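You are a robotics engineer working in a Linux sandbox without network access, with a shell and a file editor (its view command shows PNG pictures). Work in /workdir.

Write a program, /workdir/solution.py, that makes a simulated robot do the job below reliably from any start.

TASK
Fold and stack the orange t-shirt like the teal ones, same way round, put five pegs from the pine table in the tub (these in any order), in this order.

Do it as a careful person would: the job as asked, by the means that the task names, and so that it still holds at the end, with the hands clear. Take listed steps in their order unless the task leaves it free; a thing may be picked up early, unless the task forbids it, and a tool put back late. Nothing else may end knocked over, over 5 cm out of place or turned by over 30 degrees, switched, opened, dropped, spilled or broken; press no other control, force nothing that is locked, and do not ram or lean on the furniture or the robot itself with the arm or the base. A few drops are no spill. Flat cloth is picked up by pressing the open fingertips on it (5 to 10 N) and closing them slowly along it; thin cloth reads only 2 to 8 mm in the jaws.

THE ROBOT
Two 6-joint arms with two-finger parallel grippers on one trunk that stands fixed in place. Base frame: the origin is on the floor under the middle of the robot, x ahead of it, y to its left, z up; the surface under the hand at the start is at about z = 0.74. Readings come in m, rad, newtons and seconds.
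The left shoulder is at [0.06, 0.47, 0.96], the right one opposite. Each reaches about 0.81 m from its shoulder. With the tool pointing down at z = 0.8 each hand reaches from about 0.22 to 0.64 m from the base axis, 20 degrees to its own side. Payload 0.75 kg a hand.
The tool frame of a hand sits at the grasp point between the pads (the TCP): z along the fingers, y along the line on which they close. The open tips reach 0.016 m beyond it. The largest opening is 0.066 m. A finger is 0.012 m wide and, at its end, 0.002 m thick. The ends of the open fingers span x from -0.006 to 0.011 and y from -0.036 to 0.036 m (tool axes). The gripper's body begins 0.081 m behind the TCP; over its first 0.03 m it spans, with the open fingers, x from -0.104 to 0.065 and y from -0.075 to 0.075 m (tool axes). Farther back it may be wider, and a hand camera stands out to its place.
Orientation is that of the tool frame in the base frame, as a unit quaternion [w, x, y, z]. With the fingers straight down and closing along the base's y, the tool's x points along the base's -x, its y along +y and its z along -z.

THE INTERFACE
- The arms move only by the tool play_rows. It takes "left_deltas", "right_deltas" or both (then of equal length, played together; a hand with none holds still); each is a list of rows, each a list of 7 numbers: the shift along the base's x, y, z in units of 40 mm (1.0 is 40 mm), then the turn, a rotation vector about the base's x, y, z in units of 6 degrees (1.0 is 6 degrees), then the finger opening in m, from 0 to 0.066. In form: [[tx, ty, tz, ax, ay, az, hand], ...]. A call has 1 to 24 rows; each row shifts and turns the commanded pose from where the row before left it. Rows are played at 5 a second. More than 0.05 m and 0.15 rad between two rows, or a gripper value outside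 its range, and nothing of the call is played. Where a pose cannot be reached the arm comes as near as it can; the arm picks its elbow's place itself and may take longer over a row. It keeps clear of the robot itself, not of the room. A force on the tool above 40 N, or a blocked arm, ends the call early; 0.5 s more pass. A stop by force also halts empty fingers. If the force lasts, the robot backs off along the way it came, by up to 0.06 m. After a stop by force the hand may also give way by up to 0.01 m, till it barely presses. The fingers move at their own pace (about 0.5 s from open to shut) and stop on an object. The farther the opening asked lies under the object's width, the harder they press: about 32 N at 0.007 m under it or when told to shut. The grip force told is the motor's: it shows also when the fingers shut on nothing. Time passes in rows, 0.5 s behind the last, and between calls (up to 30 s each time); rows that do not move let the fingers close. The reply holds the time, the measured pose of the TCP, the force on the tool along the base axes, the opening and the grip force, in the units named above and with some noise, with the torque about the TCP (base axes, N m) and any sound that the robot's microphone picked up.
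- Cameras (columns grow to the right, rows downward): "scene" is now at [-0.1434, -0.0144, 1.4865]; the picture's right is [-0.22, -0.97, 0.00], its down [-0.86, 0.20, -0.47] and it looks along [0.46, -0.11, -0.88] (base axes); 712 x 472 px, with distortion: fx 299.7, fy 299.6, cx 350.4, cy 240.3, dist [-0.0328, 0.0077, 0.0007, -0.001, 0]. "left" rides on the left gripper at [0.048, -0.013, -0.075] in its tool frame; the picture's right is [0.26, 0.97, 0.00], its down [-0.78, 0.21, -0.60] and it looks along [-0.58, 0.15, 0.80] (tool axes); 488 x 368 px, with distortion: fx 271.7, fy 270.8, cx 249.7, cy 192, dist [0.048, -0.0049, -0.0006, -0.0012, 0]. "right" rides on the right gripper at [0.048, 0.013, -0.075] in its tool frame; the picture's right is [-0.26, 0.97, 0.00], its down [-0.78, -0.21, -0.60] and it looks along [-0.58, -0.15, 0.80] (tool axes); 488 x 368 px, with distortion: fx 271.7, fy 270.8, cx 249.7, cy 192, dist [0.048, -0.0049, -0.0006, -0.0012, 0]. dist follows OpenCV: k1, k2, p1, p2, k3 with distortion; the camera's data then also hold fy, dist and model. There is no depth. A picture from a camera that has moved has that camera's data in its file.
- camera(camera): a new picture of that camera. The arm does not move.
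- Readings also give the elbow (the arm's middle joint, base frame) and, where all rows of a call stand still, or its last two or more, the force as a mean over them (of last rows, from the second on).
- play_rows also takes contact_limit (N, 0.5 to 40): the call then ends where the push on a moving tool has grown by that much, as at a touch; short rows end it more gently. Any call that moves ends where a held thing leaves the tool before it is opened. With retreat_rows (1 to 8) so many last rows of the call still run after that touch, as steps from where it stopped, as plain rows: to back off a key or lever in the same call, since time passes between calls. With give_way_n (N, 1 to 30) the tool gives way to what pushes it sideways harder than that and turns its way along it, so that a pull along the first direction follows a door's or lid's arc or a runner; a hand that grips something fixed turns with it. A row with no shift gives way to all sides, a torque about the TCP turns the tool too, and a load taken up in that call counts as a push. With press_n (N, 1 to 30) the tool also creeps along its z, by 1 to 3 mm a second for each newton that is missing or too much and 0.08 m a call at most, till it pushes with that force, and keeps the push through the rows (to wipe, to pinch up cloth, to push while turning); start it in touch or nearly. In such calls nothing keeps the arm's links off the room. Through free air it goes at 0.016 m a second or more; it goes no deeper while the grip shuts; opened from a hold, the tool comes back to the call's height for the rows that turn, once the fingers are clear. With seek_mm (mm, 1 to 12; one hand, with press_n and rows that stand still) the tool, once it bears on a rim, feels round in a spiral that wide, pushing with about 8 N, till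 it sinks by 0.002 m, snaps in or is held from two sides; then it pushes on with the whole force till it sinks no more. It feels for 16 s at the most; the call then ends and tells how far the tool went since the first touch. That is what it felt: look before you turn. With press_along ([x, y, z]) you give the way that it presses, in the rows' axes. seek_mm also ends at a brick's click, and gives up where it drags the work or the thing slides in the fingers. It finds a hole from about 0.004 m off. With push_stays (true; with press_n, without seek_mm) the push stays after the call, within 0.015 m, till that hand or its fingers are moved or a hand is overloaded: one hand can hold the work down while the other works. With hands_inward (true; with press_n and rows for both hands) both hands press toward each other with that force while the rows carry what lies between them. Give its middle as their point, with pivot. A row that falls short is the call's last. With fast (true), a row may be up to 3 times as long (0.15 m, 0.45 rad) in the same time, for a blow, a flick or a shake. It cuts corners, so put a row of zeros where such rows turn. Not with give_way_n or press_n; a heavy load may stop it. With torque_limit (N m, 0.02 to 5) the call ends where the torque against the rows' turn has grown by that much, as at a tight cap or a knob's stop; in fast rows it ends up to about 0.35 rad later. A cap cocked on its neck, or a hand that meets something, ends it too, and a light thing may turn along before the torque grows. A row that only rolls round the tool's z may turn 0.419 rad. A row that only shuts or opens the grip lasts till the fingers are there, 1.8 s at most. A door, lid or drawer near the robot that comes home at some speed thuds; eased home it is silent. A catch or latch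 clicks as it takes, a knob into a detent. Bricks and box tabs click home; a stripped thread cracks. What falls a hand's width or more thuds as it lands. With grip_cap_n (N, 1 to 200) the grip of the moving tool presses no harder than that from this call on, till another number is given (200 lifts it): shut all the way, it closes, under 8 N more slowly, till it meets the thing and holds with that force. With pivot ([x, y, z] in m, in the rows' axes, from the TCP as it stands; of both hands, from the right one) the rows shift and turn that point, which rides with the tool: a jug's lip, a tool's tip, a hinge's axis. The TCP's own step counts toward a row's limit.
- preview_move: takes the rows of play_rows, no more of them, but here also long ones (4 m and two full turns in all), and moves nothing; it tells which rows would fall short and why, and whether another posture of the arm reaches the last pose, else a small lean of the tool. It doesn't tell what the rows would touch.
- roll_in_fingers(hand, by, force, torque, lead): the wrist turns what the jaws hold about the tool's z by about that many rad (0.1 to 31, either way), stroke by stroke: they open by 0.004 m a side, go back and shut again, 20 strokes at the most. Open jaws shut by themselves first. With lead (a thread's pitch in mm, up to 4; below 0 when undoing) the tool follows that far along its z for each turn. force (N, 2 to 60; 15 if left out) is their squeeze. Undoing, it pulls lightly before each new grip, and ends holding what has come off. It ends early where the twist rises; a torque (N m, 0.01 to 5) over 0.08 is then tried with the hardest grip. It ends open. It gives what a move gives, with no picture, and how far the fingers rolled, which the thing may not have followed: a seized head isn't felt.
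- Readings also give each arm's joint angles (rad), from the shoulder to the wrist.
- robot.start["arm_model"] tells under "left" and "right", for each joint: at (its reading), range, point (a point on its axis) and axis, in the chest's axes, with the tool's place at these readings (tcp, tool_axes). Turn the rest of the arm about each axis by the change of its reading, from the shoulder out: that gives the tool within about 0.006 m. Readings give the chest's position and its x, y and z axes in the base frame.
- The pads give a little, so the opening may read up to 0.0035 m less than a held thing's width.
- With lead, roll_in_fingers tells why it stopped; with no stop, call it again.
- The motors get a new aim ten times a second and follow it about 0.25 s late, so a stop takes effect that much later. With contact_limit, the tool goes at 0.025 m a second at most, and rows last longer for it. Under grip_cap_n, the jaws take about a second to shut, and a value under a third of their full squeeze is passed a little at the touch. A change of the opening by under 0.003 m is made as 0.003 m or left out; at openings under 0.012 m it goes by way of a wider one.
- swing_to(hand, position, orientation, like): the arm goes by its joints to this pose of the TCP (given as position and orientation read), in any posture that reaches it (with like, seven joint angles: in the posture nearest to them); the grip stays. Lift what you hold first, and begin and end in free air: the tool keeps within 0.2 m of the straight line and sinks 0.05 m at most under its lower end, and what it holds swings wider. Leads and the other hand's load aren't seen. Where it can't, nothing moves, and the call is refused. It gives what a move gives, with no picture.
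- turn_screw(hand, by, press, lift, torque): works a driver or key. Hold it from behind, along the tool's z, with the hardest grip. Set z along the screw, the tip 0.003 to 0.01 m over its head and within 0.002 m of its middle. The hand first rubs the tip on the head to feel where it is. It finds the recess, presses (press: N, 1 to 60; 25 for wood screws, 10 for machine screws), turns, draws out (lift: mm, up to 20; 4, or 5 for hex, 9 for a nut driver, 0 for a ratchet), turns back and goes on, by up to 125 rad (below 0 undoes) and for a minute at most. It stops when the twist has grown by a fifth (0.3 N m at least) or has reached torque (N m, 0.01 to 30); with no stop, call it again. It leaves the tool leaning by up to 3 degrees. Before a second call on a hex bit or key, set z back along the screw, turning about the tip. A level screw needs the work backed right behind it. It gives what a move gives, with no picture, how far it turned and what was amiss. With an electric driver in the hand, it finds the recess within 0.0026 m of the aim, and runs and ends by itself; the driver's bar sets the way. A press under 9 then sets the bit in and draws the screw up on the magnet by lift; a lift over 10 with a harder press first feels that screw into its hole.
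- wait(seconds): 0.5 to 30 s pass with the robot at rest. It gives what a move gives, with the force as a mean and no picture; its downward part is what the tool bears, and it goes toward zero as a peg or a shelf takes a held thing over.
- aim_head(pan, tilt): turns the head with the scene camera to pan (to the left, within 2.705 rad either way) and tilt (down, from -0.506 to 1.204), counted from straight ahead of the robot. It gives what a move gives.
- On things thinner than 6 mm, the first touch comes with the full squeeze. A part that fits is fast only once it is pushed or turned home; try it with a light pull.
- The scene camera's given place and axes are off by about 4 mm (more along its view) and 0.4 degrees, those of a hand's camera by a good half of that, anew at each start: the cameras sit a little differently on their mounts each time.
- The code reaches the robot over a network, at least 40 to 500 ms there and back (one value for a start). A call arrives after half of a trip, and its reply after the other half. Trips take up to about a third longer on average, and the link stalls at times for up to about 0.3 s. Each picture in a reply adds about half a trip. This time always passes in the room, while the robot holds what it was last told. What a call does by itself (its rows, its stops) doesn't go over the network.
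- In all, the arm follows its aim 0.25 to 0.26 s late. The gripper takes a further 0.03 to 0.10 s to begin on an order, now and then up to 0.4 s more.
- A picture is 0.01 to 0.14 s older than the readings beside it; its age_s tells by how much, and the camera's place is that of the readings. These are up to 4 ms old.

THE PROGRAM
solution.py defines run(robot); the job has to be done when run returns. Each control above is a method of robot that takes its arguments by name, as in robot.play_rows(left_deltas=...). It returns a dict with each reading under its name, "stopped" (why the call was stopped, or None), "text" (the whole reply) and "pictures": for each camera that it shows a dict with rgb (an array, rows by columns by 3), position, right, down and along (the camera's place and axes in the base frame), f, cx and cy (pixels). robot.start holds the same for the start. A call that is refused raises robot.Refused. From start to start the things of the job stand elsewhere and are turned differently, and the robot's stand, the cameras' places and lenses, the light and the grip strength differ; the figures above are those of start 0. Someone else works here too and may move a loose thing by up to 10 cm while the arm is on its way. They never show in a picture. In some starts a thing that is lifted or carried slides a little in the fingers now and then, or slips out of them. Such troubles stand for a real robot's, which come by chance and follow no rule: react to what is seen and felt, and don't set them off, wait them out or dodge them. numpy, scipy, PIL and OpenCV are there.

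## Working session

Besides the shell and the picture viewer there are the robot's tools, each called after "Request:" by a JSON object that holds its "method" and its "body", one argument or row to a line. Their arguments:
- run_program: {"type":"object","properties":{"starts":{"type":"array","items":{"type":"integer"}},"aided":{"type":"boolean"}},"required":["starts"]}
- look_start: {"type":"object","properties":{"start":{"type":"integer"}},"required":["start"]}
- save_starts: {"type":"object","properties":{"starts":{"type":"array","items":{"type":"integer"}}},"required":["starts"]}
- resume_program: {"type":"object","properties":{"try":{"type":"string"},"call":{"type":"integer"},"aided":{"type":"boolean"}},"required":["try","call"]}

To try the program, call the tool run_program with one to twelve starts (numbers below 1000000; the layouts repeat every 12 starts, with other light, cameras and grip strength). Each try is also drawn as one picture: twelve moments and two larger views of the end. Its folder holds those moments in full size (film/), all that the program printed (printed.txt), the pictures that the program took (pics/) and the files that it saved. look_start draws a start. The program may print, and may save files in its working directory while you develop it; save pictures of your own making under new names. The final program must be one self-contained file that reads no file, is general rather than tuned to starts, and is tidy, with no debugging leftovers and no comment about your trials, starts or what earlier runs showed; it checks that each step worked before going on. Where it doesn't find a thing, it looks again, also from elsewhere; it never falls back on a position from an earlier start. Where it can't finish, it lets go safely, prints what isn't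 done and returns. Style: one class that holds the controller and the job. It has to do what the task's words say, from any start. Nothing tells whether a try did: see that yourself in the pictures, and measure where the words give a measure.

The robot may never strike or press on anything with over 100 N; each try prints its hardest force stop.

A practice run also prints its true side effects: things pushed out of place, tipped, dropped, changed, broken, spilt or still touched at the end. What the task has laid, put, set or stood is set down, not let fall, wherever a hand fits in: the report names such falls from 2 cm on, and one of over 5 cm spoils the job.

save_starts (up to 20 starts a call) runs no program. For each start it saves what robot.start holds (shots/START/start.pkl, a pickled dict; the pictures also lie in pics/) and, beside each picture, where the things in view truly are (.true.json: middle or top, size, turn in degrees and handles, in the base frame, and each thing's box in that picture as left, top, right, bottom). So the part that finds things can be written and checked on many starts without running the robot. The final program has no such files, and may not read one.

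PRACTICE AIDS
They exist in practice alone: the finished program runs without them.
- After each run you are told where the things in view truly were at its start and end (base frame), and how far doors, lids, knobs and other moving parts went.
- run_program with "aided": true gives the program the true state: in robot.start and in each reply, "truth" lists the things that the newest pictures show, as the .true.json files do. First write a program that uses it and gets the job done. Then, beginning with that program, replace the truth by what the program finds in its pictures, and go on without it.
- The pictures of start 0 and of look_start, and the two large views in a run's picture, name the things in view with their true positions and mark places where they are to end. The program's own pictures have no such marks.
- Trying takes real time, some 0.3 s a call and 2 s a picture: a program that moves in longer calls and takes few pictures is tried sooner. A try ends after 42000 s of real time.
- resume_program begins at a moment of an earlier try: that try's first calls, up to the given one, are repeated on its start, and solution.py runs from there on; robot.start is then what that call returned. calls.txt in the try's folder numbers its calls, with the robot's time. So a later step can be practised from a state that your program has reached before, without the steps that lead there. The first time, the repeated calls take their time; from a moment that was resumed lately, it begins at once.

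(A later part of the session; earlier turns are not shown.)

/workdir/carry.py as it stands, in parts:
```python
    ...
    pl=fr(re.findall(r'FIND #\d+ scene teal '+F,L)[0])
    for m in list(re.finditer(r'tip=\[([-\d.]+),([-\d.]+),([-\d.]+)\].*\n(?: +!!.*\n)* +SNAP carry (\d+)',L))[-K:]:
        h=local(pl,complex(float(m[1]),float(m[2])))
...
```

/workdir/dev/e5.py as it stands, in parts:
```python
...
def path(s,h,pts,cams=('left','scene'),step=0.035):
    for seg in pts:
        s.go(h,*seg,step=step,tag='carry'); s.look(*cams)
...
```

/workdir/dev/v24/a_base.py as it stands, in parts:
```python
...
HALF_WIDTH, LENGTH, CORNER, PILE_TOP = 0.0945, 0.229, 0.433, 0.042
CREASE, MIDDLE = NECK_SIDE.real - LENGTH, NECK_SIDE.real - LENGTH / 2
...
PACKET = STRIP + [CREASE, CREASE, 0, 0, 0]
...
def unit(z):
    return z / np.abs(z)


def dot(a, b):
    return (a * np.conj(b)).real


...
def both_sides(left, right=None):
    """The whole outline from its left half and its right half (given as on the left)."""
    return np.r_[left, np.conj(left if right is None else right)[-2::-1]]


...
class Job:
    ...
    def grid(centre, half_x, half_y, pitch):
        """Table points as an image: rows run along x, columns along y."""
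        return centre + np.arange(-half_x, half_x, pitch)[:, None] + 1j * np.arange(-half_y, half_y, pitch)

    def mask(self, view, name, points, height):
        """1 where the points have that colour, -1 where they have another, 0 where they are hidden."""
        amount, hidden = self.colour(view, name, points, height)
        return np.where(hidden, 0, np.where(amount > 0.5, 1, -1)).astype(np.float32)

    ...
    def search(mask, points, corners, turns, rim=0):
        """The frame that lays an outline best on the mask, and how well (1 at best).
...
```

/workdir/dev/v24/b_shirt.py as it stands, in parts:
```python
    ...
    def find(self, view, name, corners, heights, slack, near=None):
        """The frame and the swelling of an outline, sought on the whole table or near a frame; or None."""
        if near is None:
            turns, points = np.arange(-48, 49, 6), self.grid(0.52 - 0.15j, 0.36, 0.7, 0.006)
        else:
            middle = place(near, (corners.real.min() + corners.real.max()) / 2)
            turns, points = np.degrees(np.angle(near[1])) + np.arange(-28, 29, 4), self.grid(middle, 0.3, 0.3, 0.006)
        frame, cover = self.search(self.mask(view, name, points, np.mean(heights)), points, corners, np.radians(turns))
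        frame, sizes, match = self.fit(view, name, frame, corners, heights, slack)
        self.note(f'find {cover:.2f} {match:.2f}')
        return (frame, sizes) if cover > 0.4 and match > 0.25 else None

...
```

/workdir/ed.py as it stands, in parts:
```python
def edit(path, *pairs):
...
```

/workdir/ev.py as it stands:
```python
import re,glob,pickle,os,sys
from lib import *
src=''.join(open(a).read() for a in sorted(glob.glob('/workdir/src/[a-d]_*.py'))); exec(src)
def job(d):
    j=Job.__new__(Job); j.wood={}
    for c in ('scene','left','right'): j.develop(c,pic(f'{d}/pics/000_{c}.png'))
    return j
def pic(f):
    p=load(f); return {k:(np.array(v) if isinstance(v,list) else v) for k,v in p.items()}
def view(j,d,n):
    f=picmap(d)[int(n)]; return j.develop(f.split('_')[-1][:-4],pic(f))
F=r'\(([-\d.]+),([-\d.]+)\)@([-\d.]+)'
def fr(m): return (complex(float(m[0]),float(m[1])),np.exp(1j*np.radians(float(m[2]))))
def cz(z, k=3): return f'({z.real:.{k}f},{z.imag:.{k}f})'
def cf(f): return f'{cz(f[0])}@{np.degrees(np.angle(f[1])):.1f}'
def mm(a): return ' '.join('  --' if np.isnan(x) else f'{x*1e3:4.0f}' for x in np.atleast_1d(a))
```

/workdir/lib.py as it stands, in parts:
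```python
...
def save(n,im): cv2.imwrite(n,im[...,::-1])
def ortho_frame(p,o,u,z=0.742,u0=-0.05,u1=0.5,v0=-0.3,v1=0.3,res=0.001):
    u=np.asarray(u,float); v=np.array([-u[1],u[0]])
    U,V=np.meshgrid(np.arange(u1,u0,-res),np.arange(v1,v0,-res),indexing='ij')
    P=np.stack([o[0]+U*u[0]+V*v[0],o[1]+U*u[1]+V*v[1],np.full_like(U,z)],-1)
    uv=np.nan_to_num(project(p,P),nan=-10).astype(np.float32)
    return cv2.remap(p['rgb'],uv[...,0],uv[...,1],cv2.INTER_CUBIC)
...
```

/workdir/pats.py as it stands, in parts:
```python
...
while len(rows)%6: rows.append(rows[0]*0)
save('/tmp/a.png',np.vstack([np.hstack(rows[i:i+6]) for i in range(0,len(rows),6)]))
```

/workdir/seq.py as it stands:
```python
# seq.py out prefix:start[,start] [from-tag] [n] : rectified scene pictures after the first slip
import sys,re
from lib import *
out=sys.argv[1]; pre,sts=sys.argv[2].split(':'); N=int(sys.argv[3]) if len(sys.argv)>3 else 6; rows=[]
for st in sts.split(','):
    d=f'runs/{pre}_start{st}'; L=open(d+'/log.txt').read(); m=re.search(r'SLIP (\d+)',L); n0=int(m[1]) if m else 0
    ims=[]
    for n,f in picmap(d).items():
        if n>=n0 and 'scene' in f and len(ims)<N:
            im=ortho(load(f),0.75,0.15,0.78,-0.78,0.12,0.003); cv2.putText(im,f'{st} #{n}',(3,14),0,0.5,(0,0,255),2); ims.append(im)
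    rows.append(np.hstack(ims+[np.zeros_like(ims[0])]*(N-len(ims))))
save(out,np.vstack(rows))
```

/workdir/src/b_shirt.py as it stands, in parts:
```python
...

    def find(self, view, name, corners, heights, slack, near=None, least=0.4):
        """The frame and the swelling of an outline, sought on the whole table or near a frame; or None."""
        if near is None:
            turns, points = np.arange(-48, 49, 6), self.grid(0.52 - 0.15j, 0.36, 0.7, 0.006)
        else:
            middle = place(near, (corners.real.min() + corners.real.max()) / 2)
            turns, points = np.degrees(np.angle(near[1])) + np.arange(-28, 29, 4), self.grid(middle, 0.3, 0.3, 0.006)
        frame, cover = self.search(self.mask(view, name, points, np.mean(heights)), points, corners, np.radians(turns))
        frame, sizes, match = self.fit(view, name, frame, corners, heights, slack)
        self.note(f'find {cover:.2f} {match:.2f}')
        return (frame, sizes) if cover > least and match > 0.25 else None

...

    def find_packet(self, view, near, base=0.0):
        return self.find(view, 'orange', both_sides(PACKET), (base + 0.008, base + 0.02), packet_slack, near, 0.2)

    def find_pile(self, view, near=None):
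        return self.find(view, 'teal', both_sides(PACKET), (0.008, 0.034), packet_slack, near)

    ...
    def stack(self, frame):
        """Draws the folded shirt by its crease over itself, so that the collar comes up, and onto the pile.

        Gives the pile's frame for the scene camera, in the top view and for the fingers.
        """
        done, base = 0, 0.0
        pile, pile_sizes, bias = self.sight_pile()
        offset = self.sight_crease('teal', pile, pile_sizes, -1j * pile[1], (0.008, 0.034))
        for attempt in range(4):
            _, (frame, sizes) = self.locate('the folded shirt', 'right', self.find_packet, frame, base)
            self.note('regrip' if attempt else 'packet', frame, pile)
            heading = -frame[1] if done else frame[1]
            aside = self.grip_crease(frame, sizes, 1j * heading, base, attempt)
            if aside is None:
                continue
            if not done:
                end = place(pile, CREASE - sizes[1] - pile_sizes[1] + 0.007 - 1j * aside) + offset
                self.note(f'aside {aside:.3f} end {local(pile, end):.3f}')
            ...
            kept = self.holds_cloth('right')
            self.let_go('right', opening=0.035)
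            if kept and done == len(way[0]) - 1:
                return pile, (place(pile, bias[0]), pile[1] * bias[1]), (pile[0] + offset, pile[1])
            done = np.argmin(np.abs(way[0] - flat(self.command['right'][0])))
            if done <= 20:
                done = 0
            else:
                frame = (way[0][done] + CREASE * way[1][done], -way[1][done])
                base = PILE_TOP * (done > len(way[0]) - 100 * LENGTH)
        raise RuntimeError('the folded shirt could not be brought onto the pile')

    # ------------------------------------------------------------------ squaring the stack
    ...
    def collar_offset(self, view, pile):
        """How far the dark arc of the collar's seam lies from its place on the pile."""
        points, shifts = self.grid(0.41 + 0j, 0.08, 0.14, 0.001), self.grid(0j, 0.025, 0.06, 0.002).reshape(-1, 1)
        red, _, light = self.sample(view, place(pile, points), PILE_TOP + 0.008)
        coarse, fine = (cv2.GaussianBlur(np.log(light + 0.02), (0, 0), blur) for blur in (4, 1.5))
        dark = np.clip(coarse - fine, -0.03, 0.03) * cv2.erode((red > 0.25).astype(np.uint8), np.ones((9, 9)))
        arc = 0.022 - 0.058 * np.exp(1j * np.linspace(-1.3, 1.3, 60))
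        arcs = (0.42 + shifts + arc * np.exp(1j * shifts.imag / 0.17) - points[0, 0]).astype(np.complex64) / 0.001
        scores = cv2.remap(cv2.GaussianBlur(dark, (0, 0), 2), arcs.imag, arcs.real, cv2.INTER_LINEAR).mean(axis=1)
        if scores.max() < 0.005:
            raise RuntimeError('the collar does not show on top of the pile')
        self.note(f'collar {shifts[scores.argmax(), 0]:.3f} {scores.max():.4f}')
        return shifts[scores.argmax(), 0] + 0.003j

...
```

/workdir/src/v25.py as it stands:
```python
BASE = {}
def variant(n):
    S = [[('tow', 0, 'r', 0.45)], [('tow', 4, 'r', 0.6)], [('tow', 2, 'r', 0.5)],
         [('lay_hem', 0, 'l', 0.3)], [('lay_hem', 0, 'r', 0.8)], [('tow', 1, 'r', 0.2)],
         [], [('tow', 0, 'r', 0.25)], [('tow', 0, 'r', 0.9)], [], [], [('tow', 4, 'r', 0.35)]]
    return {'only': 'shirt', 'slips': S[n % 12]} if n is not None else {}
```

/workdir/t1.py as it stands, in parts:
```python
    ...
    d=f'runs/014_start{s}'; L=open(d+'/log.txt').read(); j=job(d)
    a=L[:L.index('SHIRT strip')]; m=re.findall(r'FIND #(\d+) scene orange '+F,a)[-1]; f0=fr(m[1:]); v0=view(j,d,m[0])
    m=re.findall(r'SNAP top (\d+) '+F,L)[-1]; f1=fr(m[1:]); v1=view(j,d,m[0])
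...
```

Request:
{"method": "run_program", "body": {
  "starts": [60,61,62,63,64,65,67,68,71],
  "aided": true
}}

```text
start 60: the program ran to its end; ended at 245 s after 139 calls; force stops 0; side effects: none; picture: runs/046_start60/film.png
truly, at the start (base frame, m): orange t-shirt middle [0.441, -0.264, 0.742], its own corners (two of the hem, then the upper outer ends) [[0.228, -0.454, 0.742], [0.193, -0.123, 0.742], [0.529, -0.001, 0.743], [0.582, -0.503, 0.743]], the middle of its top edge [0.643, -0.243, 0.742], 100% lying open; peg middle [0.304, 0.161, 0.748], turned 112.0 degrees; peg tub top [0.739, 0.26, 0.744], turned 75.0 degrees; peg middle [0.327, -0.059, 0.748], turned -169.0 degrees; peg middle [0.59, 0.117, 0.748], turned -60.0 degrees; peg middle [0.236, 0.002, 0.748], turned 89.0 degrees; peg middle [0.469, 0.12, 0.748], turned -23.0 degrees
truly, at the end (base frame, m): orange t-shirt middle [0.346, -0.619, 0.794], its own corners (two of the hem, then the upper outer ends) [[0.44, -0.572, 0.787], [0.414, -0.692, 0.787], [0.394, -0.569, 0.795], [0.393, -0.655, 0.791]], the middle of its top edge [0.451, -0.623, 0.783], 27% lying open; peg middle [0.304, 0.161, 0.748], turned 112.0 degrees; peg tub top [0.739, 0.26, 0.744], turned 75.0 degrees; peg middle [0.327, -0.059, 0.748], turned -169.0 degrees; peg middle [0.59, 0.117, 0.748], turned -60.0 degrees; peg middle [0.236, 0.002, 0.748], turned 89.0 degrees; peg middle [0.469, 0.12, 0.748], turned -23.0 degrees; folded teal t-shirt middle [0.357, -0.615, 0.771], turned -90.0 degrees; folded teal t-shirt middle [0.355, -0.613, 0.75], turned -93.0 degrees

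start 61: the program ran to its end; ended at 266 s after 164 calls; force stops 0; side effects: none; picture: runs/046_start61/film.png
truly, at the start (base frame, m): orange t-shirt middle [0.441, -0.264, 0.742], its own corners (two of the hem, then the upper outer ends) [[0.228, -0.454, 0.742], [0.193, -0.123, 0.742], [0.529, -0.001, 0.743], [0.582, -0.503, 0.743]], the middle of its top edge [0.643, -0.243, 0.742], 100% lying open; peg middle [0.417, 0.182, 0.748], turned -141.0 degrees; peg tub top [0.699, 0.211, 0.744], turned -175.0 degrees; peg middle [0.51, 0.152, 0.748], turned 153.0 degrees; peg middle [0.346, -0.03, 0.748], turned -105.0 degrees; peg middle [0.472, 0.042, 0.748], turned -131.0 degrees; peg middle [0.368, 0.058, 0.748], turned -47.0 degrees
truly, at the end (base frame, m): orange t-shirt middle [0.35, -0.658, 0.794], its own corners (two of the hem, then the upper outer ends) [[0.433, -0.577, 0.786], [0.421, -0.72, 0.788], [0.365, -0.645, 0.787], [0.409, -0.696, 0.8]], the middle of its top edge [0.459, -0.635, 0.783], 28% lying open; peg middle [0.417, 0.182, 0.748], turned -141.0 degrees; peg tub top [0.699, 0.211, 0.744], turned -175.0 degrees; peg middle [0.51, 0.152, 0.748], turned 153.0 degrees; peg middle [0.346, -0.03, 0.748], turned -105.0 degrees; peg middle [0.472, 0.042, 0.748], turned -131.0 degrees; peg middle [0.368, 0.058, 0.748], turned -47.0 degrees; folded teal t-shirt middle [0.36, -0.652, 0.771], turned -80.0 degrees; folded teal t-shirt middle [0.36, -0.642, 0.75], turned -83.0 degrees

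start 62: the program ran to its end; ended at 271 s after 169 calls; force stops 0; side effects: none; picture: runs/046_start62/film.png
truly, at the start (base frame, m): orange t-shirt middle [0.473, -0.122, 0.742], its own corners (two of the hem, then the upper outer ends) [[0.259, -0.31, 0.742], [0.226, 0.021, 0.742], [0.562, 0.141, 0.743], [0.612, -0.361, 0.743]], the middle of its top edge [0.675, -0.102, 0.742], 100% lying open; peg middle [0.372, 0.347, 0.748], turned 4.0 degrees; peg tub top [0.597, 0.313, 0.744], turned -99.0 degrees; peg middle [0.732, 0.304, 0.748], turned -12.0 degrees; peg middle [0.358, 0.184, 0.748], turned -87.0 degrees; peg middle [0.265, 0.137, 0.748], turned -62.0 degrees; peg middle [0.496, 0.165, 0.748], turned -126.0 degrees; tub middle [0.597, 0.313, 0.762], turned -99.0 degrees
truly, at the end (base frame, m): orange t-shirt middle [0.365, -0.512, 0.793], its own corners (two of the hem, then the upper outer ends) [[0.45, -0.422, 0.791], [0.455, -0.556, 0.787], [0.375, -0.495, 0.787], [0.412, -0.548, 0.801]], the middle of its top edge [0.476, -0.499, 0.783], 29% lying open; peg middle [0.372, 0.347, 0.748], turned 4.0 degrees; peg tub top [0.597, 0.313, 0.744], turned -99.0 degrees; peg middle [0.732, 0.304, 0.748], turned -12.0 degrees; peg middle [0.358, 0.184, 0.748], turned -87.0 degrees; peg middle [0.265, 0.137, 0.748], turned -62.0 degrees; peg middle [0.496, 0.165, 0.748], turned -126.0 degrees; folded teal t-shirt middle [0.374, -0.502, 0.771], turned -86.0 degrees; folded teal t-shirt middle [0.374, -0.497, 0.75], turned -89.0 degrees
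truly, parts that move: top dark chest of drawers dark drawer slides from 0 (shut) to 313 (open) mm: 0 at the start, 0 to 0 on the way, 0 at the end

start 63: the program ran to its end; ended at 305 s after 179 calls; force stops 0; side effects: none; picture: runs/046_start63/film.png
truly, at the start (base frame, m): orange t-shirt middle [0.506, -0.167, 0.742], its own corners (two of the hem, then the upper outer ends) [[0.296, -0.361, 0.742], [0.256, -0.03, 0.742], [0.59, 0.097, 0.743], [0.65, -0.404, 0.743]], the middle of its top edge [0.707, -0.143, 0.742], 100% lying open; peg middle [0.361, 0.118, 0.748], turned 0.0 degrees; peg tub top [0.693, 0.413, 0.744], turned 105.0 degrees; peg middle [0.285, 0.066, 0.748], turned -93.0 degrees; peg middle [0.308, 0.221, 0.748], turned 75.0 degrees; peg middle [0.645, 0.145, 0.748], turned -155.0 degrees; peg middle [0.531, 0.215, 0.748], turned -158.0 degrees; tub middle [0.693, 0.413, 0.762], turned 105.0 degrees
truly, at the end (base frame, m): orange t-shirt middle [0.482, -0.54, 0.793], its own corners (two of the hem, then the upper outer ends) [[0.588, -0.519, 0.787], [0.526, -0.628, 0.788], [0.547, -0.519, 0.791], [0.52, -0.578, 0.792]], the middle of its top edge [0.59, -0.561, 0.784], 28% lying open; peg middle [0.361, 0.118, 0.748], turned 0.0 degrees; peg tub top [0.693, 0.413, 0.744], turned 105.0 degrees; peg middle [0.285, 0.066, 0.748], turned -93.0 degrees; peg middle [0.308, 0.221, 0.748], turned 75.0 degrees; peg middle [0.645, 0.145, 0.748], turned -155.0 degrees; peg middle [0.531, 0.215, 0.748], turned -158.0 degrees; folded teal t-shirt middle [0.492, -0.535, 0.771], turned -99.0 degrees; folded teal t-shirt middle [0.49, -0.536, 0.75], turned -102.0 degrees

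start 64: the program ran to its end; ended at 267 s after 162 calls; force stops 0; side effects: none; picture: runs/046_start64/film.png
truly, at the start (base frame, m): orange t-shirt middle [0.441, -0.065, 0.742], its own corners (two of the hem, then the upper outer ends) [[0.228, -0.254, 0.742], [0.193, 0.077, 0.742], [0.529, 0.199, 0.743], [0.582, -0.304, 0.743]], the middle of its top edge [0.643, -0.043, 0.742], 100% lying open; peg middle [0.445, 0.352, 0.748], turned -130.0 degrees; peg tub top [0.696, 0.247, 0.744], turned -69.0 degrees; peg middle [0.225, 0.296, 0.748], turned -3.0 degrees; peg middle [0.305, 0.368, 0.748], turned 87.0 degrees; peg middle [0.444, 0.209, 0.748], turned 23.0 degrees; peg middle [0.63, 0.395, 0.748], turned 106.0 degrees; folded teal t-shirt middle [0.336, -0.394, 0.771], turned -93.0 degrees
truly, at the end (base frame, m): orange t-shirt middle [0.331, -0.387, 0.793], its own corners (two of the hem, then the upper outer ends) [[0.414, -0.317, 0.787], [0.432, -0.422, 0.787], [0.374, -0.341, 0.793], [0.378, -0.457, 0.798]], the middle of its top edge [0.441, -0.385, 0.783], 27% lying open; peg middle [0.445, 0.352, 0.748], turned -130.0 degrees; peg tub top [0.696, 0.247, 0.744], turned -69.0 degrees; peg middle [0.225, 0.296, 0.748], turned -3.0 degrees; peg middle [0.305, 0.368, 0.748], turned 87.0 degrees; peg middle [0.444, 0.209, 0.748], turned 23.0 degrees; peg middle [0.63, 0.395, 0.748], turned 106.0 degrees; folded teal t-shirt middle [0.336, -0.394, 0.771], turned -93.0 degrees; folded teal t-shirt middle [0.334, -0.393, 0.75], turned -95.0 degrees

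start 65: the program ran to its end; ended at 195 s after 103 calls; force stops 0; side effects: none; picture: runs/046_start65/film.png
truly, at the start (base frame, m): orange t-shirt middle [0.43, -0.168, 0.742], its own corners (two of the hem, then the upper outer ends) [[0.209, -0.348, 0.742], [0.189, -0.016, 0.742], [0.529, 0.091, 0.743], [0.56, -0.412, 0.743]], the middle of its top edge [0.632, -0.155, 0.742], 100% lying open; peg middle [0.568, 0.142, 0.748], turned 24.0 degrees; peg tub top [0.572, 0.384, 0.744], turned 38.0 degrees; peg middle [0.341, 0.242, 0.748], turned -97.0 degrees; peg middle [0.289, 0.104, 0.748], turned -61.0 degrees; peg middle [0.696, 0.165, 0.748], turned 57.0 degrees; peg middle [0.255, 0.244, 0.748], turned 159.0 degrees; tub middle [0.572, 0.384, 0.762], turned 38.0 degrees
truly, at the end (base frame, m): orange t-shirt middle [0.633, -0.163, 0.766], its own corners (two of the hem, then the upper outer ends) [[0.583, -0.229, 0.751], [0.653, -0.142, 0.753], [0.569, -0.17, 0.761], [0.627, -0.101, 0.757]], the middle of its top edge [0.609, -0.175, 0.742], 18% lying open; peg middle [0.568, 0.142, 0.748], turned 24.0 degrees; peg tub top [0.572, 0.384, 0.744], turned 38.0 degrees; peg middle [0.341, 0.242, 0.748], turned -97.0 degrees; peg middle [0.289, 0.104, 0.748], turned -61.0 degrees; peg middle [0.696, 0.165, 0.748], turned 57.0 degrees; peg middle [0.255, 0.244, 0.748], turned 159.0 degrees; folded teal t-shirt middle [0.368, -0.522, 0.771], turned -94.0 degrees; folded teal t-shirt middle [0.367, -0.523, 0.75], turned -96.0 degrees; tub middle [0.572, 0.384, 0.762], turned 38.0 degrees
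the folded shirt could not be found

start 67: the program ran to its end; ended at 260 s after 150 calls; force stops 0; side effects: none; picture: runs/046_start67/film.png
truly, at the start (base frame, m): orange t-shirt middle [0.456, -0.265, 0.742], its own corners (two of the hem, then the upper outer ends) [[0.253, -0.466, 0.742], [0.201, -0.137, 0.742], [0.53, 0.002, 0.743], [0.609, -0.497, 0.743]], the middle of its top edge [0.656, -0.234, 0.742], 100% lying open; peg middle [0.279, -0.047, 0.748], turned 59.0 degrees; peg tub top [0.727, 0.302, 0.744], turned -100.0 degrees; peg middle [0.403, 0.048, 0.748], turned -93.0 degrees; peg middle [0.268, 0.188, 0.748], turned -10.0 degrees; peg middle [0.536, 0.031, 0.748], turned -4.0 degrees; peg middle [0.574, 0.121, 0.748], turned 94.0 degrees
truly, at the end (base frame, m): orange t-shirt middle [0.354, -0.643, 0.793], its own corners (two of the hem, then the upper outer ends) [[0.448, -0.608, 0.788], [0.424, -0.724, 0.788], [0.406, -0.619, 0.796], [0.394, -0.68, 0.79]], the middle of its top edge [0.461, -0.661, 0.783], 28% lying open; peg middle [0.283, -0.063, 0.748], turned 27.0 degrees; peg tub top [0.727, 0.302, 0.744], turned -100.0 degrees; peg middle [0.403, 0.048, 0.748], turned -93.0 degrees; peg middle [0.268, 0.188, 0.748], turned -10.0 degrees; peg middle [0.536, 0.031, 0.748], turned -4.0 degrees; peg middle [0.574, 0.121, 0.748], turned 94.0 degrees; folded teal t-shirt middle [0.367, -0.649, 0.771], turned -97.0 degrees; folded teal t-shirt middle [0.365, -0.651, 0.75], turned -99.0 degrees
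truly, parts that move: top dark chest of drawers dark drawer slides from 0 (shut) to 313 (open) mm: 0 at the start, 0 to 0 on the way, 0 at the end

start 68: the program ran to its end; ended at 163 s after 109 calls; force stops 0; side effects: none; picture: runs/046_start68/film.png
truly, at the start (base frame, m): orange t-shirt middle [0.441, -0.265, 0.742], its own corners (two of the hem, then the upper outer ends) [[0.228, -0.454, 0.742], [0.193, -0.123, 0.742], [0.529, -0.001, 0.743], [0.582, -0.504, 0.743]], the middle of its top edge [0.643, -0.243, 0.742], 100% lying open; peg middle [0.479, 0.058, 0.748], turned 35.0 degrees; peg tub top [0.687, 0.298, 0.744], turned 105.0 degrees; peg middle [0.379, 0.184, 0.748], turned -112.0 degrees; peg middle [0.361, 0.087, 0.748], turned -169.0 degrees; peg middle [0.577, 0.062, 0.748], turned 154.0 degrees; peg middle [0.347, 0.01, 0.748], turned 170.0 degrees; tub middle [0.687, 0.298, 0.762], turned 105.0 degrees
truly, at the end (base frame, m): orange t-shirt middle [0.511, -0.139, 0.763], its own corners (two of the hem, then the upper outer ends) [[0.523, -0.227, 0.75], [0.533, -0.1, 0.751], [0.465, -0.183, 0.764], [0.469, -0.109, 0.753]], the middle of its top edge [0.507, -0.161, 0.741], 18% lying open; peg middle [0.479, 0.058, 0.748], turned 35.0 degrees; peg tub top [0.687, 0.298, 0.744], turned 105.0 degrees; peg middle [0.379, 0.184, 0.748], turned -112.0 degrees; peg middle [0.361, 0.087, 0.748], turned -169.0 degrees; peg middle [0.577, 0.062, 0.748], turned 154.0 degrees; peg middle [0.347, 0.01, 0.748], turned 170.0 degrees; folded teal t-shirt middle [0.36, -0.629, 0.771], turned -72.0 degrees; folded teal t-shirt middle [0.358, -0.623, 0.75], turned -74.0 degrees
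the folded shirt could not be found

start 71: the program ran to its end; ended at 243 s after 134 calls; force stops 0; side effects: none; picture: runs/046_start71/film.png
truly, at the start (base frame, m): orange t-shirt middle [0.491, -0.215, 0.742], its own corners (two of the hem, then the upper outer ends) [[0.278, -0.404, 0.742], [0.243, -0.073, 0.742], [0.579, 0.048, 0.743], [0.632, -0.454, 0.743]], the middle of its top edge [0.693, -0.193, 0.742], 100% lying open; peg middle [0.353, 0.138, 0.748], turned 177.0 degrees; peg tub top [0.721, 0.288, 0.744], turned -30.0 degrees; peg middle [0.286, 0.235, 0.748], turned -139.0 degrees; peg middle [0.578, 0.211, 0.748], turned -39.0 degrees; peg middle [0.542, 0.136, 0.748], turned 166.0 degrees; peg middle [0.299, 0.037, 0.748], turned 115.0 degrees
truly, at the end (base frame, m): orange t-shirt middle [0.528, -0.589, 0.78], its own corners (two of the hem, then the upper outer ends) [[0.531, -0.586, 0.755], [0.593, -0.65, 0.751], [0.573, -0.551, 0.749], [0.586, -0.611, 0.765]], the middle of its top edge [0.596, -0.594, 0.742], 22% lying open; peg middle [0.353, 0.138, 0.748], turned 177.0 degrees; peg tub top [0.721, 0.288, 0.744], turned -30.0 degrees; peg middle [0.286, 0.235, 0.748], turned -139.0 degrees; peg middle [0.578, 0.211, 0.748], turned -39.0 degrees; peg middle [0.542, 0.136, 0.748], turned 166.0 degrees; peg middle [0.299, 0.037, 0.748], turned 115.0 degrees; folded teal t-shirt middle [0.41, -0.588, 0.771], turned -76.0 degrees; folded teal t-shirt middle [0.408, -0.579, 0.75], turned -78.0 degrees
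truly, parts that move: top dark chest of drawers dark drawer slides from 0 (shut) to 313 (open) mm: 0 at the start, 0 to 0 on the way, 0 at the end
the folded shirt could not be brought onto the pile
```

```bash
cd /workdir; python3 q.py 046 2>&1 | cut -c1-125; rm -f /tmp/e.png; RES=0.0014 python3 sn.py /tmp/e.png 046 60,61,62,63,64,67 end 6; python3 seq.py /tmp/b.png 046:65,68,71 4; python3 -c "
import cv2,numpy as np
a,b=cv2.imread('/tmp/e.png'),cv2.imread('/tmp/b.png'); W=max(a.shape[1],b.shape[1]); cv2.imwrite('/tmp/e.png',np.vstack([np.pad(i,((0,0),(0,W-i.shape[1]),(0,0))) for i in (a,b)]))"; for n in 65 68 71; do echo == $n; grep -E "SLIP|FIND|SHIRT (regrip|pat)|aside|forced|PEEK|grip_crea|pinch" runs/046_start$n/log.txt | sed -n '/SLIP/,$p' | cut -c1-150 | head -$((n==71?14:4)); done
```

```text
046 60  222  191   89   -7 |    3   -2   12   -4 |    3    9    2    9 |   -8   -4   31    1 slips: [(tow, 0, r, 0.45)]
046 61  236  202   87    2 |    5    2    8    6 |    5    8    7    3 |   -0    3   31    1 slips: [(tow, 4, r, 0.6)]
046 62  231  205   90    2 |   -0    4   10    5 |    2    9    3    4 |   -5    4   32    1 slips: [(tow, 2, r, 0.5)]
046 63  230  199   85   -7 |   -0    6   16   -1 |    6   11   11    6 |  -11    3   36    2 slips: [(lay_hem, 0, l, 0.3)]
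046 64  230  199   87   -0 |   -1    2   -5   15 |    4    9    3    9 |   15    7   31    1 slips: [(lay_hem, 0, r, 0.8)]
046 67  229  200   88   -4 |    7   -4    7    5 |    4   11    2    7 |    0   -2   30    1 slips: [(tow, 0, r, 0.25)]
        230  200   88   -2 |    2    2    9    5 |    4    9    3    6 |   -2    3   31    1
          4    4    1    4 |    3    3    6    6 |    1    1    3    2 |    8    4    2    0
          L    W fill  rot | over: near far r l  | stick near far r l  | neck v,u top low
== 65
   SLIP 90 r 4 21
tow       #90 t=176/1446 r tip=[0.661,-0.219,0.078] lag=[0,0,8] L=22 F=[31,13,-4] o=0.0 g=26 forced slip
   FIND #95 scene orange None 0.18 0.55
   FIND #97 scene orange None 0.19 0.55
== 68
   SLIP 96 r 15 17
tow       #96 t=148/1140 r tip=[0.582,-0.131,0.099] lag=[0,0,8] L=15 F=[11,7,3] o=0.0 g=24 forced slip
   FIND #101 scene orange None 0.14 0.63
   FIND #103 scene orange None 0.15 0.53
== 71
   SLIP 104 r 4 14
tow       #104 t=196/1432 r tip=[0.468,-0.591,0.134] lag=[0,0,8] L=1 F=[13,-4,-3] o=0.0 g=17 forced slip
   FIND #109 scene orange (0.219,-0.806)@38.5 mid (0.483,-0.595) [-6.0, -2.0] 0.22 0.37
   SHIRT regrip own (0.381,-0.023,0.015) (0.390,-0.111,0.011) (0.436,-0.021,0.009) (0.409,-0.076,0.025) neck (0.427,-0.069,0.002) top 0.087 mid (0.377
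   PEEK #112 right orange 21 [0, 0] (0.0,0.0)
   PEEK #114 right orange 21 [0, 0] (0.0,0.0)
pinch     #115 t=214/1446 r tip=[0.399,-0.656,0.082] lag=[7,-1,9] L=1 F=[2,-3,6] o=49.9 g=0 
   PEEK #116 right orange 24 [0, 0] (0.0,0.0)
   FIND #118 scene orange (0.220,-0.803)@38.3 mid (0.485,-0.593) [-6.0, -5.0] 0.22 0.35
   SHIRT regrip own (0.378,-0.023,0.015) (0.387,-0.111,0.011) (0.433,-0.021,0.009) (0.406,-0.076,0.025) neck (0.425,-0.069,0.002) top 0.087 mid (0.374
   PEEK #121 right orange 21 [0, 0] (-1.0,1.3)
   PEEK #123 right orange 20 [0, 0] (0.0,0.0)
pinch     #124 t=228/1460 r tip=[0.407,-0.649,0.085] lag=[6,-1,6] L=2 F=[3,-1,7] o=49.9 g=0 
   PEEK #125 right orange 23 [0, 0] (0.0,0.0)
```

View /tmp/e.png

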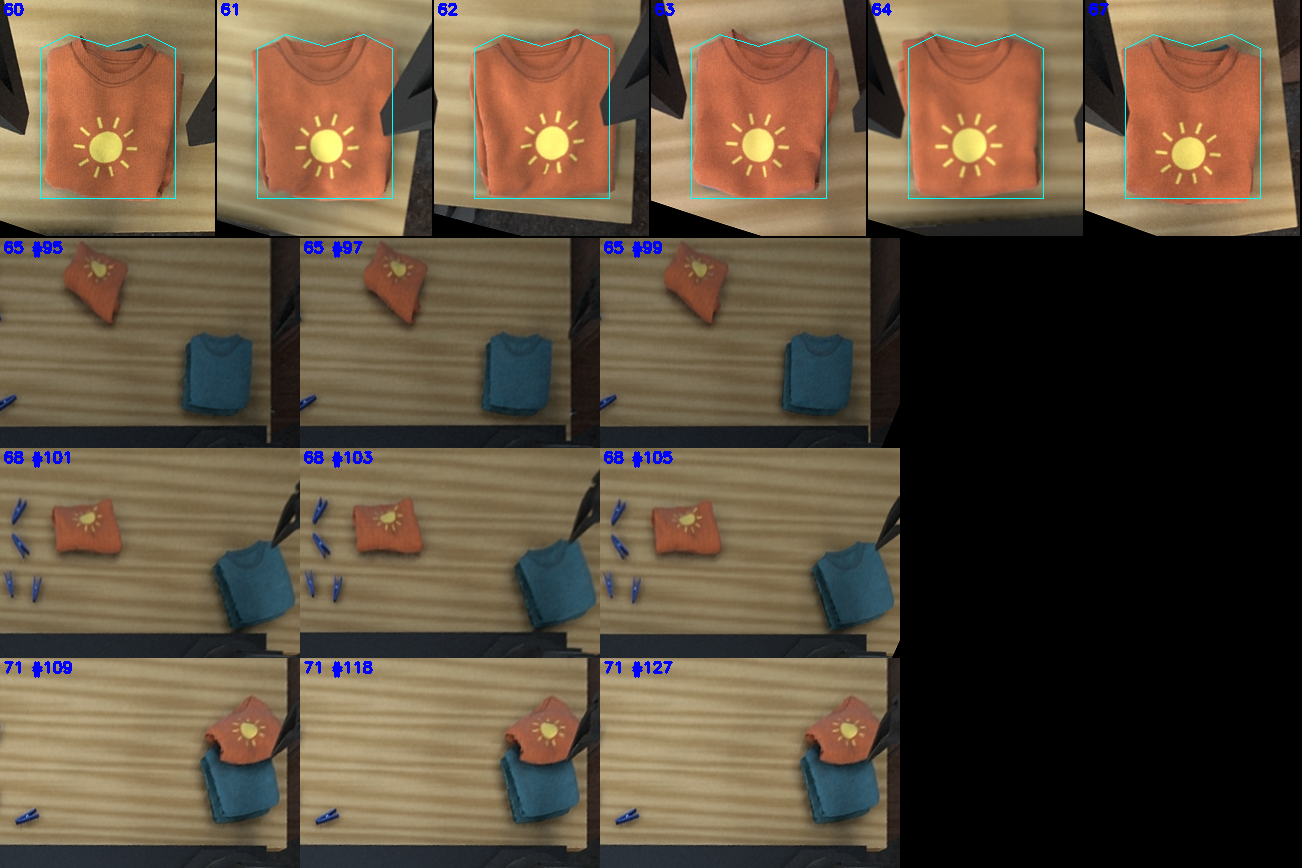

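```bash
cd /workdir && python3 - <<'E'
from ed import edit
edit('src/b_shirt.py',
 "near=None, least=0.4):", "near=None):",
 "if cover > least and match", "if cover > 0.4 and match",
 ("    def find_packet(self, view, near, base=0.0):", "    def find_pile"),
 '''    def find_packet(self, view, near):
        return self.find(view, 'orange', both_sides(PACKET), (0.008, 0.02), packet_slack, near)

    def find_dropped(self, view, hitch, base):
        """The folded shirt that slipped from the hand at `hitch`, by its crease: the collar may be tucked under."""
        points = self.grid(hitch, 0.3, 0.3, 0.004)
        cloth = points[self.mask(view, 'orange', points, base + 0.02) > 0]
        if len(cloth) < 600:
            return None
        middle = complex(np.median(cloth.real), np.median(cloth.imag))
        heading = unit(hitch - middle)
        ahead = dot(cloth[np.abs(cloth - middle) < 0.16] - middle, heading)
        return (middle + heading * (np.percentile(ahead, 98) + CREASE), -heading), np.zeros(2)

''',
 "        done, base = 0, 0.0\n", "        done, base, sought = 0, 0.0, (self.find_packet, frame)\n",
 "'right', self.find_packet, frame, base)", "'right', *sought)",
 """                frame = (way[0][done] + CREASE * way[1][done], -way[1][done])
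                base = PILE_TOP * (done > len(way[0]) - 100 * LENGTH)
""", """                base = PILE_TOP * (done > len(way[0]) - 100 * LENGTH)
                sought = (self.find_dropped, way[0][done], base)
""",
 "scores.max() < 0.005", "scores.max() < 0.007")
open('src/v25.py','w').write('''BASE = {}
def variant(n):
    S = [[('tow', 3, 'r', 0.5)], [('tow', 4, 'r', 0.6)], [('tow', 2, 'r', 0.5)],
         [], [], [('tow', 1, 'r', 0.2)],
         [], [], [('tow', 0, 'r', 0.9)], [('tow', 1, 'r', 0.5)], [], [('tow', 4, 'r', 0.35)]]
    return {'only': 'shirt', 'slips': S[n % 12]} if n is not None else {}
''')
E
python3 mk.py v25.py && python3 dry.py 0 | tail -3
python3 - <<'E'
import os; os.chdir('/workdir')
import sys; sys.path.insert(0,'.')
from ev import *
ims=[]
for d in ['046_start61','046_start62','046_start65','046_start68','046_start71','045_start69','045_start70']:
    d='runs/'+d; T=open(d+'/log.txt').read(); T=T[T.index('SLIP'):]
    x,y=map(float,re.search(r'tip=\[([-\d.]+),([-\d.]+)',T).groups()); n=re.search(r'FIND #(\d+) scene orange',T)[1]
    j=job(d); v=view(j,d,n); base=0.042*(d[-2:] in('61','71')); f,_=j.find_dropped(v,x+1j*y,base)
    im=ortho_frame(v,[f[0].real,f[0].imag],[f[1].real,f[1].imag],0.76+base,0.12,0.5,-0.17,0.17,0.002).copy()
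    P=both_sides(PACKET); cv2.polylines(im,[np.round(np.c_[(0.17-P.imag)/0.002,(0.5-P.real)/0.002]).astype(np.int32)],True,(0,255,255),1); ims.append(im)
save('/tmp/a.png',np.hstack(ims))
E
```

```text
the shirt does not lie square on the pile
0 rows 1160
```

View /tmp/a.png

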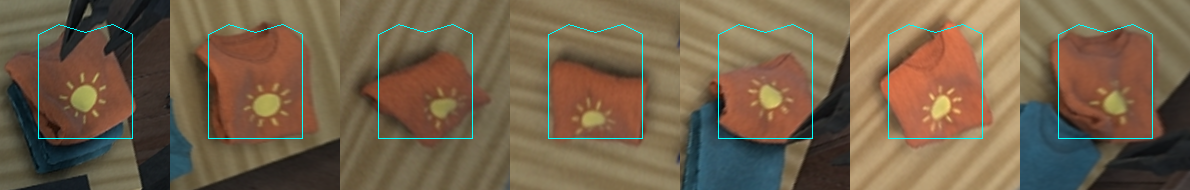

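Request:
{"method": "run_program", "body": {
  "starts": [60,61,62,65,68,69,71],
  "aided": true
}}

```text
start 60: the program ran to its end; ended at 261 s after 146 calls; force stops 0; side effects: none; picture: runs/047_start60/film.png
truly, at the start (base frame, m): orange t-shirt middle [0.441, -0.264, 0.742], its own corners (two of the hem, then the upper outer ends) [[0.228, -0.454, 0.742], [0.193, -0.123, 0.742], [0.529, -0.001, 0.743], [0.582, -0.503, 0.743]], the middle of its top edge [0.643, -0.243, 0.742], 100% lying open; peg middle [0.304, 0.161, 0.748], turned 112.0 degrees; peg tub top [0.739, 0.26, 0.744], turned 75.0 degrees; peg middle [0.327, -0.059, 0.748], turned -169.0 degrees; peg middle [0.59, 0.117, 0.748], turned -60.0 degrees; peg middle [0.236, 0.002, 0.748], turned 89.0 degrees; peg middle [0.469, 0.12, 0.748], turned -23.0 degrees
truly, at the end (base frame, m): orange t-shirt middle [0.355, -0.61, 0.792], its own corners (two of the hem, then the upper outer ends) [[0.457, -0.578, 0.775], [0.405, -0.701, 0.763], [0.407, -0.563, 0.797], [0.402, -0.648, 0.791]], the middle of its top edge [0.451, -0.622, 0.771], 27% lying open; peg middle [0.304, 0.161, 0.748], turned 112.0 degrees; peg tub top [0.739, 0.26, 0.744], turned 75.0 degrees; peg middle [0.327, -0.059, 0.748], turned -169.0 degrees; peg middle [0.59, 0.117, 0.748], turned -60.0 degrees; peg middle [0.236, 0.002, 0.748], turned 89.0 degrees; peg middle [0.469, 0.12, 0.748], turned -23.0 degrees; folded teal t-shirt middle [0.323, -0.593, 0.771], turned -104.0 degrees; folded teal t-shirt middle [0.313, -0.588, 0.75], turned -93.0 degrees
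truly, parts that move: top dark chest of drawers dark drawer slides from 0 (shut) to 313 (open) mm: 0 at the start, 0 to 0 on the way, 0 at the end

start 61: the program ran to its end; ended at 236 s after 155 calls; force stops 0; side effects: none; picture: runs/047_start61/film.png
truly, at the start (base frame, m): orange t-shirt middle [0.441, -0.264, 0.742], its own corners (two of the hem, then the upper outer ends) [[0.228, -0.454, 0.742], [0.193, -0.123, 0.742], [0.529, -0.001, 0.743], [0.582, -0.503, 0.743]], the middle of its top edge [0.643, -0.243, 0.742], 100% lying open; peg middle [0.417, 0.182, 0.748], turned -141.0 degrees; peg tub top [0.699, 0.211, 0.744], turned -175.0 degrees; peg middle [0.51, 0.152, 0.748], turned 153.0 degrees; peg middle [0.346, -0.03, 0.748], turned -105.0 degrees; peg middle [0.472, 0.042, 0.748], turned -131.0 degrees; peg middle [0.368, 0.058, 0.748], turned -47.0 degrees
truly, at the end (base frame, m): orange t-shirt middle [0.356, -0.647, 0.794], its own corners (two of the hem, then the upper outer ends) [[0.448, -0.572, 0.793], [0.442, -0.706, 0.787], [0.375, -0.636, 0.786], [0.407, -0.672, 0.799]], the middle of its top edge [0.459, -0.629, 0.783], 26% lying open; peg middle [0.417, 0.182, 0.748], turned -141.0 degrees; peg tub top [0.699, 0.211, 0.744], turned -175.0 degrees; peg middle [0.51, 0.152, 0.748], turned 153.0 degrees; peg middle [0.346, -0.03, 0.748], turned -105.0 degrees; peg middle [0.472, 0.042, 0.748], turned -131.0 degrees; peg middle [0.368, 0.058, 0.748], turned -47.0 degrees; folded teal t-shirt middle [0.36, -0.651, 0.771], turned -80.0 degrees; folded teal t-shirt middle [0.36, -0.642, 0.75], turned -83.0 degrees

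start 62: the program ran to its end; ended at 274 s after 173 calls; force stops 0; side effects: none; picture: runs/047_start62/film.png
truly, at the start (base frame, m): orange t-shirt middle [0.473, -0.122, 0.742], its own corners (two of the hem, then the upper outer ends) [[0.259, -0.31, 0.742], [0.226, 0.021, 0.742], [0.562, 0.141, 0.743], [0.612, -0.361, 0.743]], the middle of its top edge [0.675, -0.102, 0.742], 100% lying open; peg middle [0.372, 0.347, 0.748], turned 4.0 degrees; peg tub top [0.597, 0.313, 0.744], turned -99.0 degrees; peg middle [0.732, 0.304, 0.748], turned -12.0 degrees; peg middle [0.358, 0.184, 0.748], turned -87.0 degrees; peg middle [0.265, 0.137, 0.748], turned -62.0 degrees; peg middle [0.496, 0.165, 0.748], turned -126.0 degrees; tub middle [0.597, 0.313, 0.762], turned -99.0 degrees
truly, at the end (base frame, m): orange t-shirt middle [0.367, -0.507, 0.795], its own corners (two of the hem, then the upper outer ends) [[0.419, -0.407, 0.787], [0.449, -0.544, 0.787], [0.388, -0.493, 0.788], [0.324, -0.456, 0.791]], the middle of its top edge [0.462, -0.469, 0.789], 25% lying open; peg middle [0.372, 0.347, 0.748], turned 4.0 degrees; peg tub top [0.597, 0.313, 0.744], turned -99.0 degrees; peg middle [0.732, 0.304, 0.748], turned -12.0 degrees; peg middle [0.358, 0.184, 0.748], turned -87.0 degrees; peg middle [0.265, 0.137, 0.748], turned -62.0 degrees; peg middle [0.496, 0.165, 0.748], turned -126.0 degrees; folded teal t-shirt middle [0.374, -0.502, 0.771], turned -86.0 degrees; folded teal t-shirt middle [0.374, -0.497, 0.75], turned -89.0 degrees
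truly, parts that move: top dark chest of drawers dark drawer slides from 0 (shut) to 313 (open) mm: 0 at the start, 0 to 0 on the way, 0 at the end; second dark chest of drawers dark drawer slides from 0 (shut) to 313 (open) mm: 0 at the start, 0 to 0 on the way, 0 at the end

start 65: the program ran to its end; ended at 272 s after 142 calls; force stops 0; side effects: none; picture: runs/047_start65/film.png
truly, at the start (base frame, m): orange t-shirt middle [0.43, -0.168, 0.742], its own corners (two of the hem, then the upper outer ends) [[0.209, -0.348, 0.742], [0.189, -0.016, 0.742], [0.529, 0.091, 0.743], [0.56, -0.412, 0.743]], the middle of its top edge [0.632, -0.155, 0.742], 100% lying open; peg middle [0.568, 0.142, 0.748], turned 24.0 degrees; peg tub top [0.572, 0.384, 0.744], turned 38.0 degrees; peg middle [0.341, 0.242, 0.748], turned -97.0 degrees; peg middle [0.289, 0.104, 0.748], turned -61.0 degrees; peg middle [0.696, 0.165, 0.748], turned 57.0 degrees; peg middle [0.255, 0.244, 0.748], turned 159.0 degrees; tub middle [0.572, 0.384, 0.762], turned 38.0 degrees
truly, at the end (base frame, m): orange t-shirt middle [0.371, -0.526, 0.794], its own corners (two of the hem, then the upper outer ends) [[0.467, -0.484, 0.8], [0.464, -0.602, 0.786], [0.427, -0.493, 0.797], [0.429, -0.559, 0.791]], the middle of its top edge [0.466, -0.503, 0.793], 26% lying open; peg middle [0.568, 0.142, 0.748], turned 24.0 degrees; peg tub top [0.572, 0.384, 0.744], turned 38.0 degrees; peg middle [0.341, 0.242, 0.748], turned -97.0 degrees; peg middle [0.289, 0.104, 0.748], turned -61.0 degrees; peg middle [0.696, 0.165, 0.748], turned 57.0 degrees; peg middle [0.255, 0.244, 0.748], turned 159.0 degrees; folded teal t-shirt middle [0.369, -0.523, 0.771],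 turned -94.0 degrees; folded teal t-shirt middle [0.367, -0.523, 0.75], turned -96.0 degrees; tub middle [0.572, 0.384, 0.762], turned 38.0 degrees

start 68: the program ran to its end; ended at 244 s after 156 calls; force stops 0; side effects: none; picture: runs/047_start68/film.png
truly, at the start (base frame, m): orange t-shirt middle [0.441, -0.265, 0.742], its own corners (two of the hem, then the upper outer ends) [[0.228, -0.454, 0.742], [0.193, -0.123, 0.742], [0.529, -0.001, 0.743], [0.582, -0.504, 0.743]], the middle of its top edge [0.643, -0.243, 0.742], 100% lying open; peg middle [0.479, 0.058, 0.748], turned 35.0 degrees; peg tub top [0.687, 0.298, 0.744], turned 105.0 degrees; peg middle [0.379, 0.184, 0.748], turned -112.0 degrees; peg middle [0.361, 0.087, 0.748], turned -169.0 degrees; peg middle [0.577, 0.062, 0.748], turned 154.0 degrees; peg middle [0.347, 0.01, 0.748], turned 170.0 degrees; tub middle [0.687, 0.298, 0.762], turned 105.0 degrees
truly, at the end (base frame, m): orange t-shirt middle [0.342, -0.602, 0.79], its own corners (two of the hem, then the upper outer ends) [[0.46, -0.558, 0.787], [0.418, -0.677, 0.787], [0.399, -0.581, 0.787], [0.37, -0.642, 0.793]], the middle of its top edge [0.432, -0.636, 0.789], 25% lying open; peg middle [0.479, 0.058, 0.748], turned 35.0 degrees; peg tub top [0.687, 0.298, 0.744], turned 105.0 degrees; peg middle [0.379, 0.184, 0.748], turned -112.0 degrees; peg middle [0.361, 0.087, 0.748], turned -169.0 degrees; peg middle [0.577, 0.062, 0.748], turned 154.0 degrees; peg middle [0.347, 0.01, 0.748], turned 170.0 degrees; folded teal t-shirt middle [0.368, -0.648, 0.771], turned -71.0 degrees; folded teal t-shirt middle [0.358, -0.624, 0.75], turned -74.0 degrees
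the collar does not show on top of the pile

start 69: the program ran to its end; ended at 317 s after 183 calls; force stops 0; side effects: none; picture: runs/047_start69/film.png
truly, at the start (base frame, m): orange t-shirt middle [0.441, -0.064, 0.742], its own corners (two of the hem, then the upper outer ends) [[0.228, -0.254, 0.742], [0.193, 0.077, 0.742], [0.529, 0.199, 0.743], [0.582, -0.303, 0.743]], the middle of its top edge [0.643, -0.043, 0.742], 100% lying open; peg middle [0.477, 0.252, 0.748], turned -14.0 degrees; peg tub top [0.485, 0.381, 0.744], turned 180.0 degrees; peg middle [0.682, 0.378, 0.748], turned 17.0 degrees; peg middle [0.317, 0.33, 0.748], turned 176.0 degrees; peg middle [0.281, 0.264, 0.748], turned -143.0 degrees; peg middle [0.63, 0.251, 0.748], turned 26.0 degrees; tub middle [0.485, 0.381, 0.762], turned 180.0 degrees
truly, at the end (base frame, m): orange t-shirt middle [0.412, -0.467, 0.794], its own corners (two of the hem, then the upper outer ends) [[0.479, -0.393, 0.795], [0.519, -0.454, 0.789], [0.459, -0.454, 0.792], [0.463, -0.48, 0.808]], the middle of its top edge [0.501, -0.434, 0.798], 24% lying open; peg middle [0.477, 0.252, 0.748], turned -14.0 degrees; peg tub top [0.485, 0.381, 0.744], turned 180.0 degrees; peg middle [0.682, 0.378, 0.748], turned 17.0 degrees; peg middle [0.317, 0.33, 0.748], turned 176.0 degrees; peg middle [0.281, 0.264, 0.748], turned -143.0 degrees; peg middle [0.63, 0.251, 0.748], turned 26.0 degrees; folded teal t-shirt middle [0.41, -0.437, 0.771], turned -81.0 degrees; folded teal t-shirt middle [0.408, -0.433, 0.75], turned -81.0 degrees; tub middle [0.485, 0.381, 0.762], turned 180.0 degrees
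truly, parts that move: top dark chest of drawers dark drawer slides from 0 (shut) to 313 (open) mm: 0 at the start, 0 to 0 on the way, 0 at the end
the collar does not show on top of the pile

start 71: the program ran to its end; ended at 293 s after 155 calls; force stops 0; side effects: none; picture: runs/047_start71/film.png
truly, at the start (base frame, m): orange t-shirt middle [0.491, -0.215, 0.742], its own corners (two of the hem, then the upper outer ends) [[0.278, -0.404, 0.742], [0.243, -0.073, 0.742], [0.579, 0.048, 0.743], [0.632, -0.454, 0.743]], the middle of its top edge [0.693, -0.193, 0.742], 100% lying open; peg middle [0.353, 0.138, 0.748], turned 177.0 degrees; peg tub top [0.721, 0.288, 0.744], turned -30.0 degrees; peg middle [0.286, 0.235, 0.748], turned -139.0 degrees; peg middle [0.578, 0.211, 0.748], turned -39.0 degrees; peg middle [0.542, 0.136, 0.748], turned 166.0 degrees; peg middle [0.299, 0.037, 0.748], turned 115.0 degrees
truly, at the end (base frame, m): orange t-shirt middle [0.404, -0.578, 0.794], its own corners (two of the hem, then the upper outer ends) [[0.485, -0.5, 0.788], [0.484, -0.62, 0.787], [0.42, -0.559, 0.786], [0.459, -0.612, 0.796]], the middle of its top edge [0.511, -0.551, 0.783], 28% lying open; peg middle [0.353, 0.138, 0.748], turned 177.0 degrees; peg tub top [0.721, 0.288, 0.744], turned -30.0 degrees; peg middle [0.286, 0.235, 0.748], turned -139.0 degrees; peg middle [0.578, 0.211, 0.748], turned -39.0 degrees; peg middle [0.542, 0.136, 0.748], turned 166.0 degrees; peg middle [0.299, 0.037, 0.748], turned 115.0 degrees; folded teal t-shirt middle [0.408, -0.584, 0.771], turned -72.0 degrees; folded teal t-shirt middle [0.408, -0.578, 0.75], turned -78.0 degrees
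truly, parts that move: top dark chest of drawers dark drawer slides from 0 (shut) to 313 (open) mm: 0 at the start, 0 to 0 on the way, 0 at the end
```

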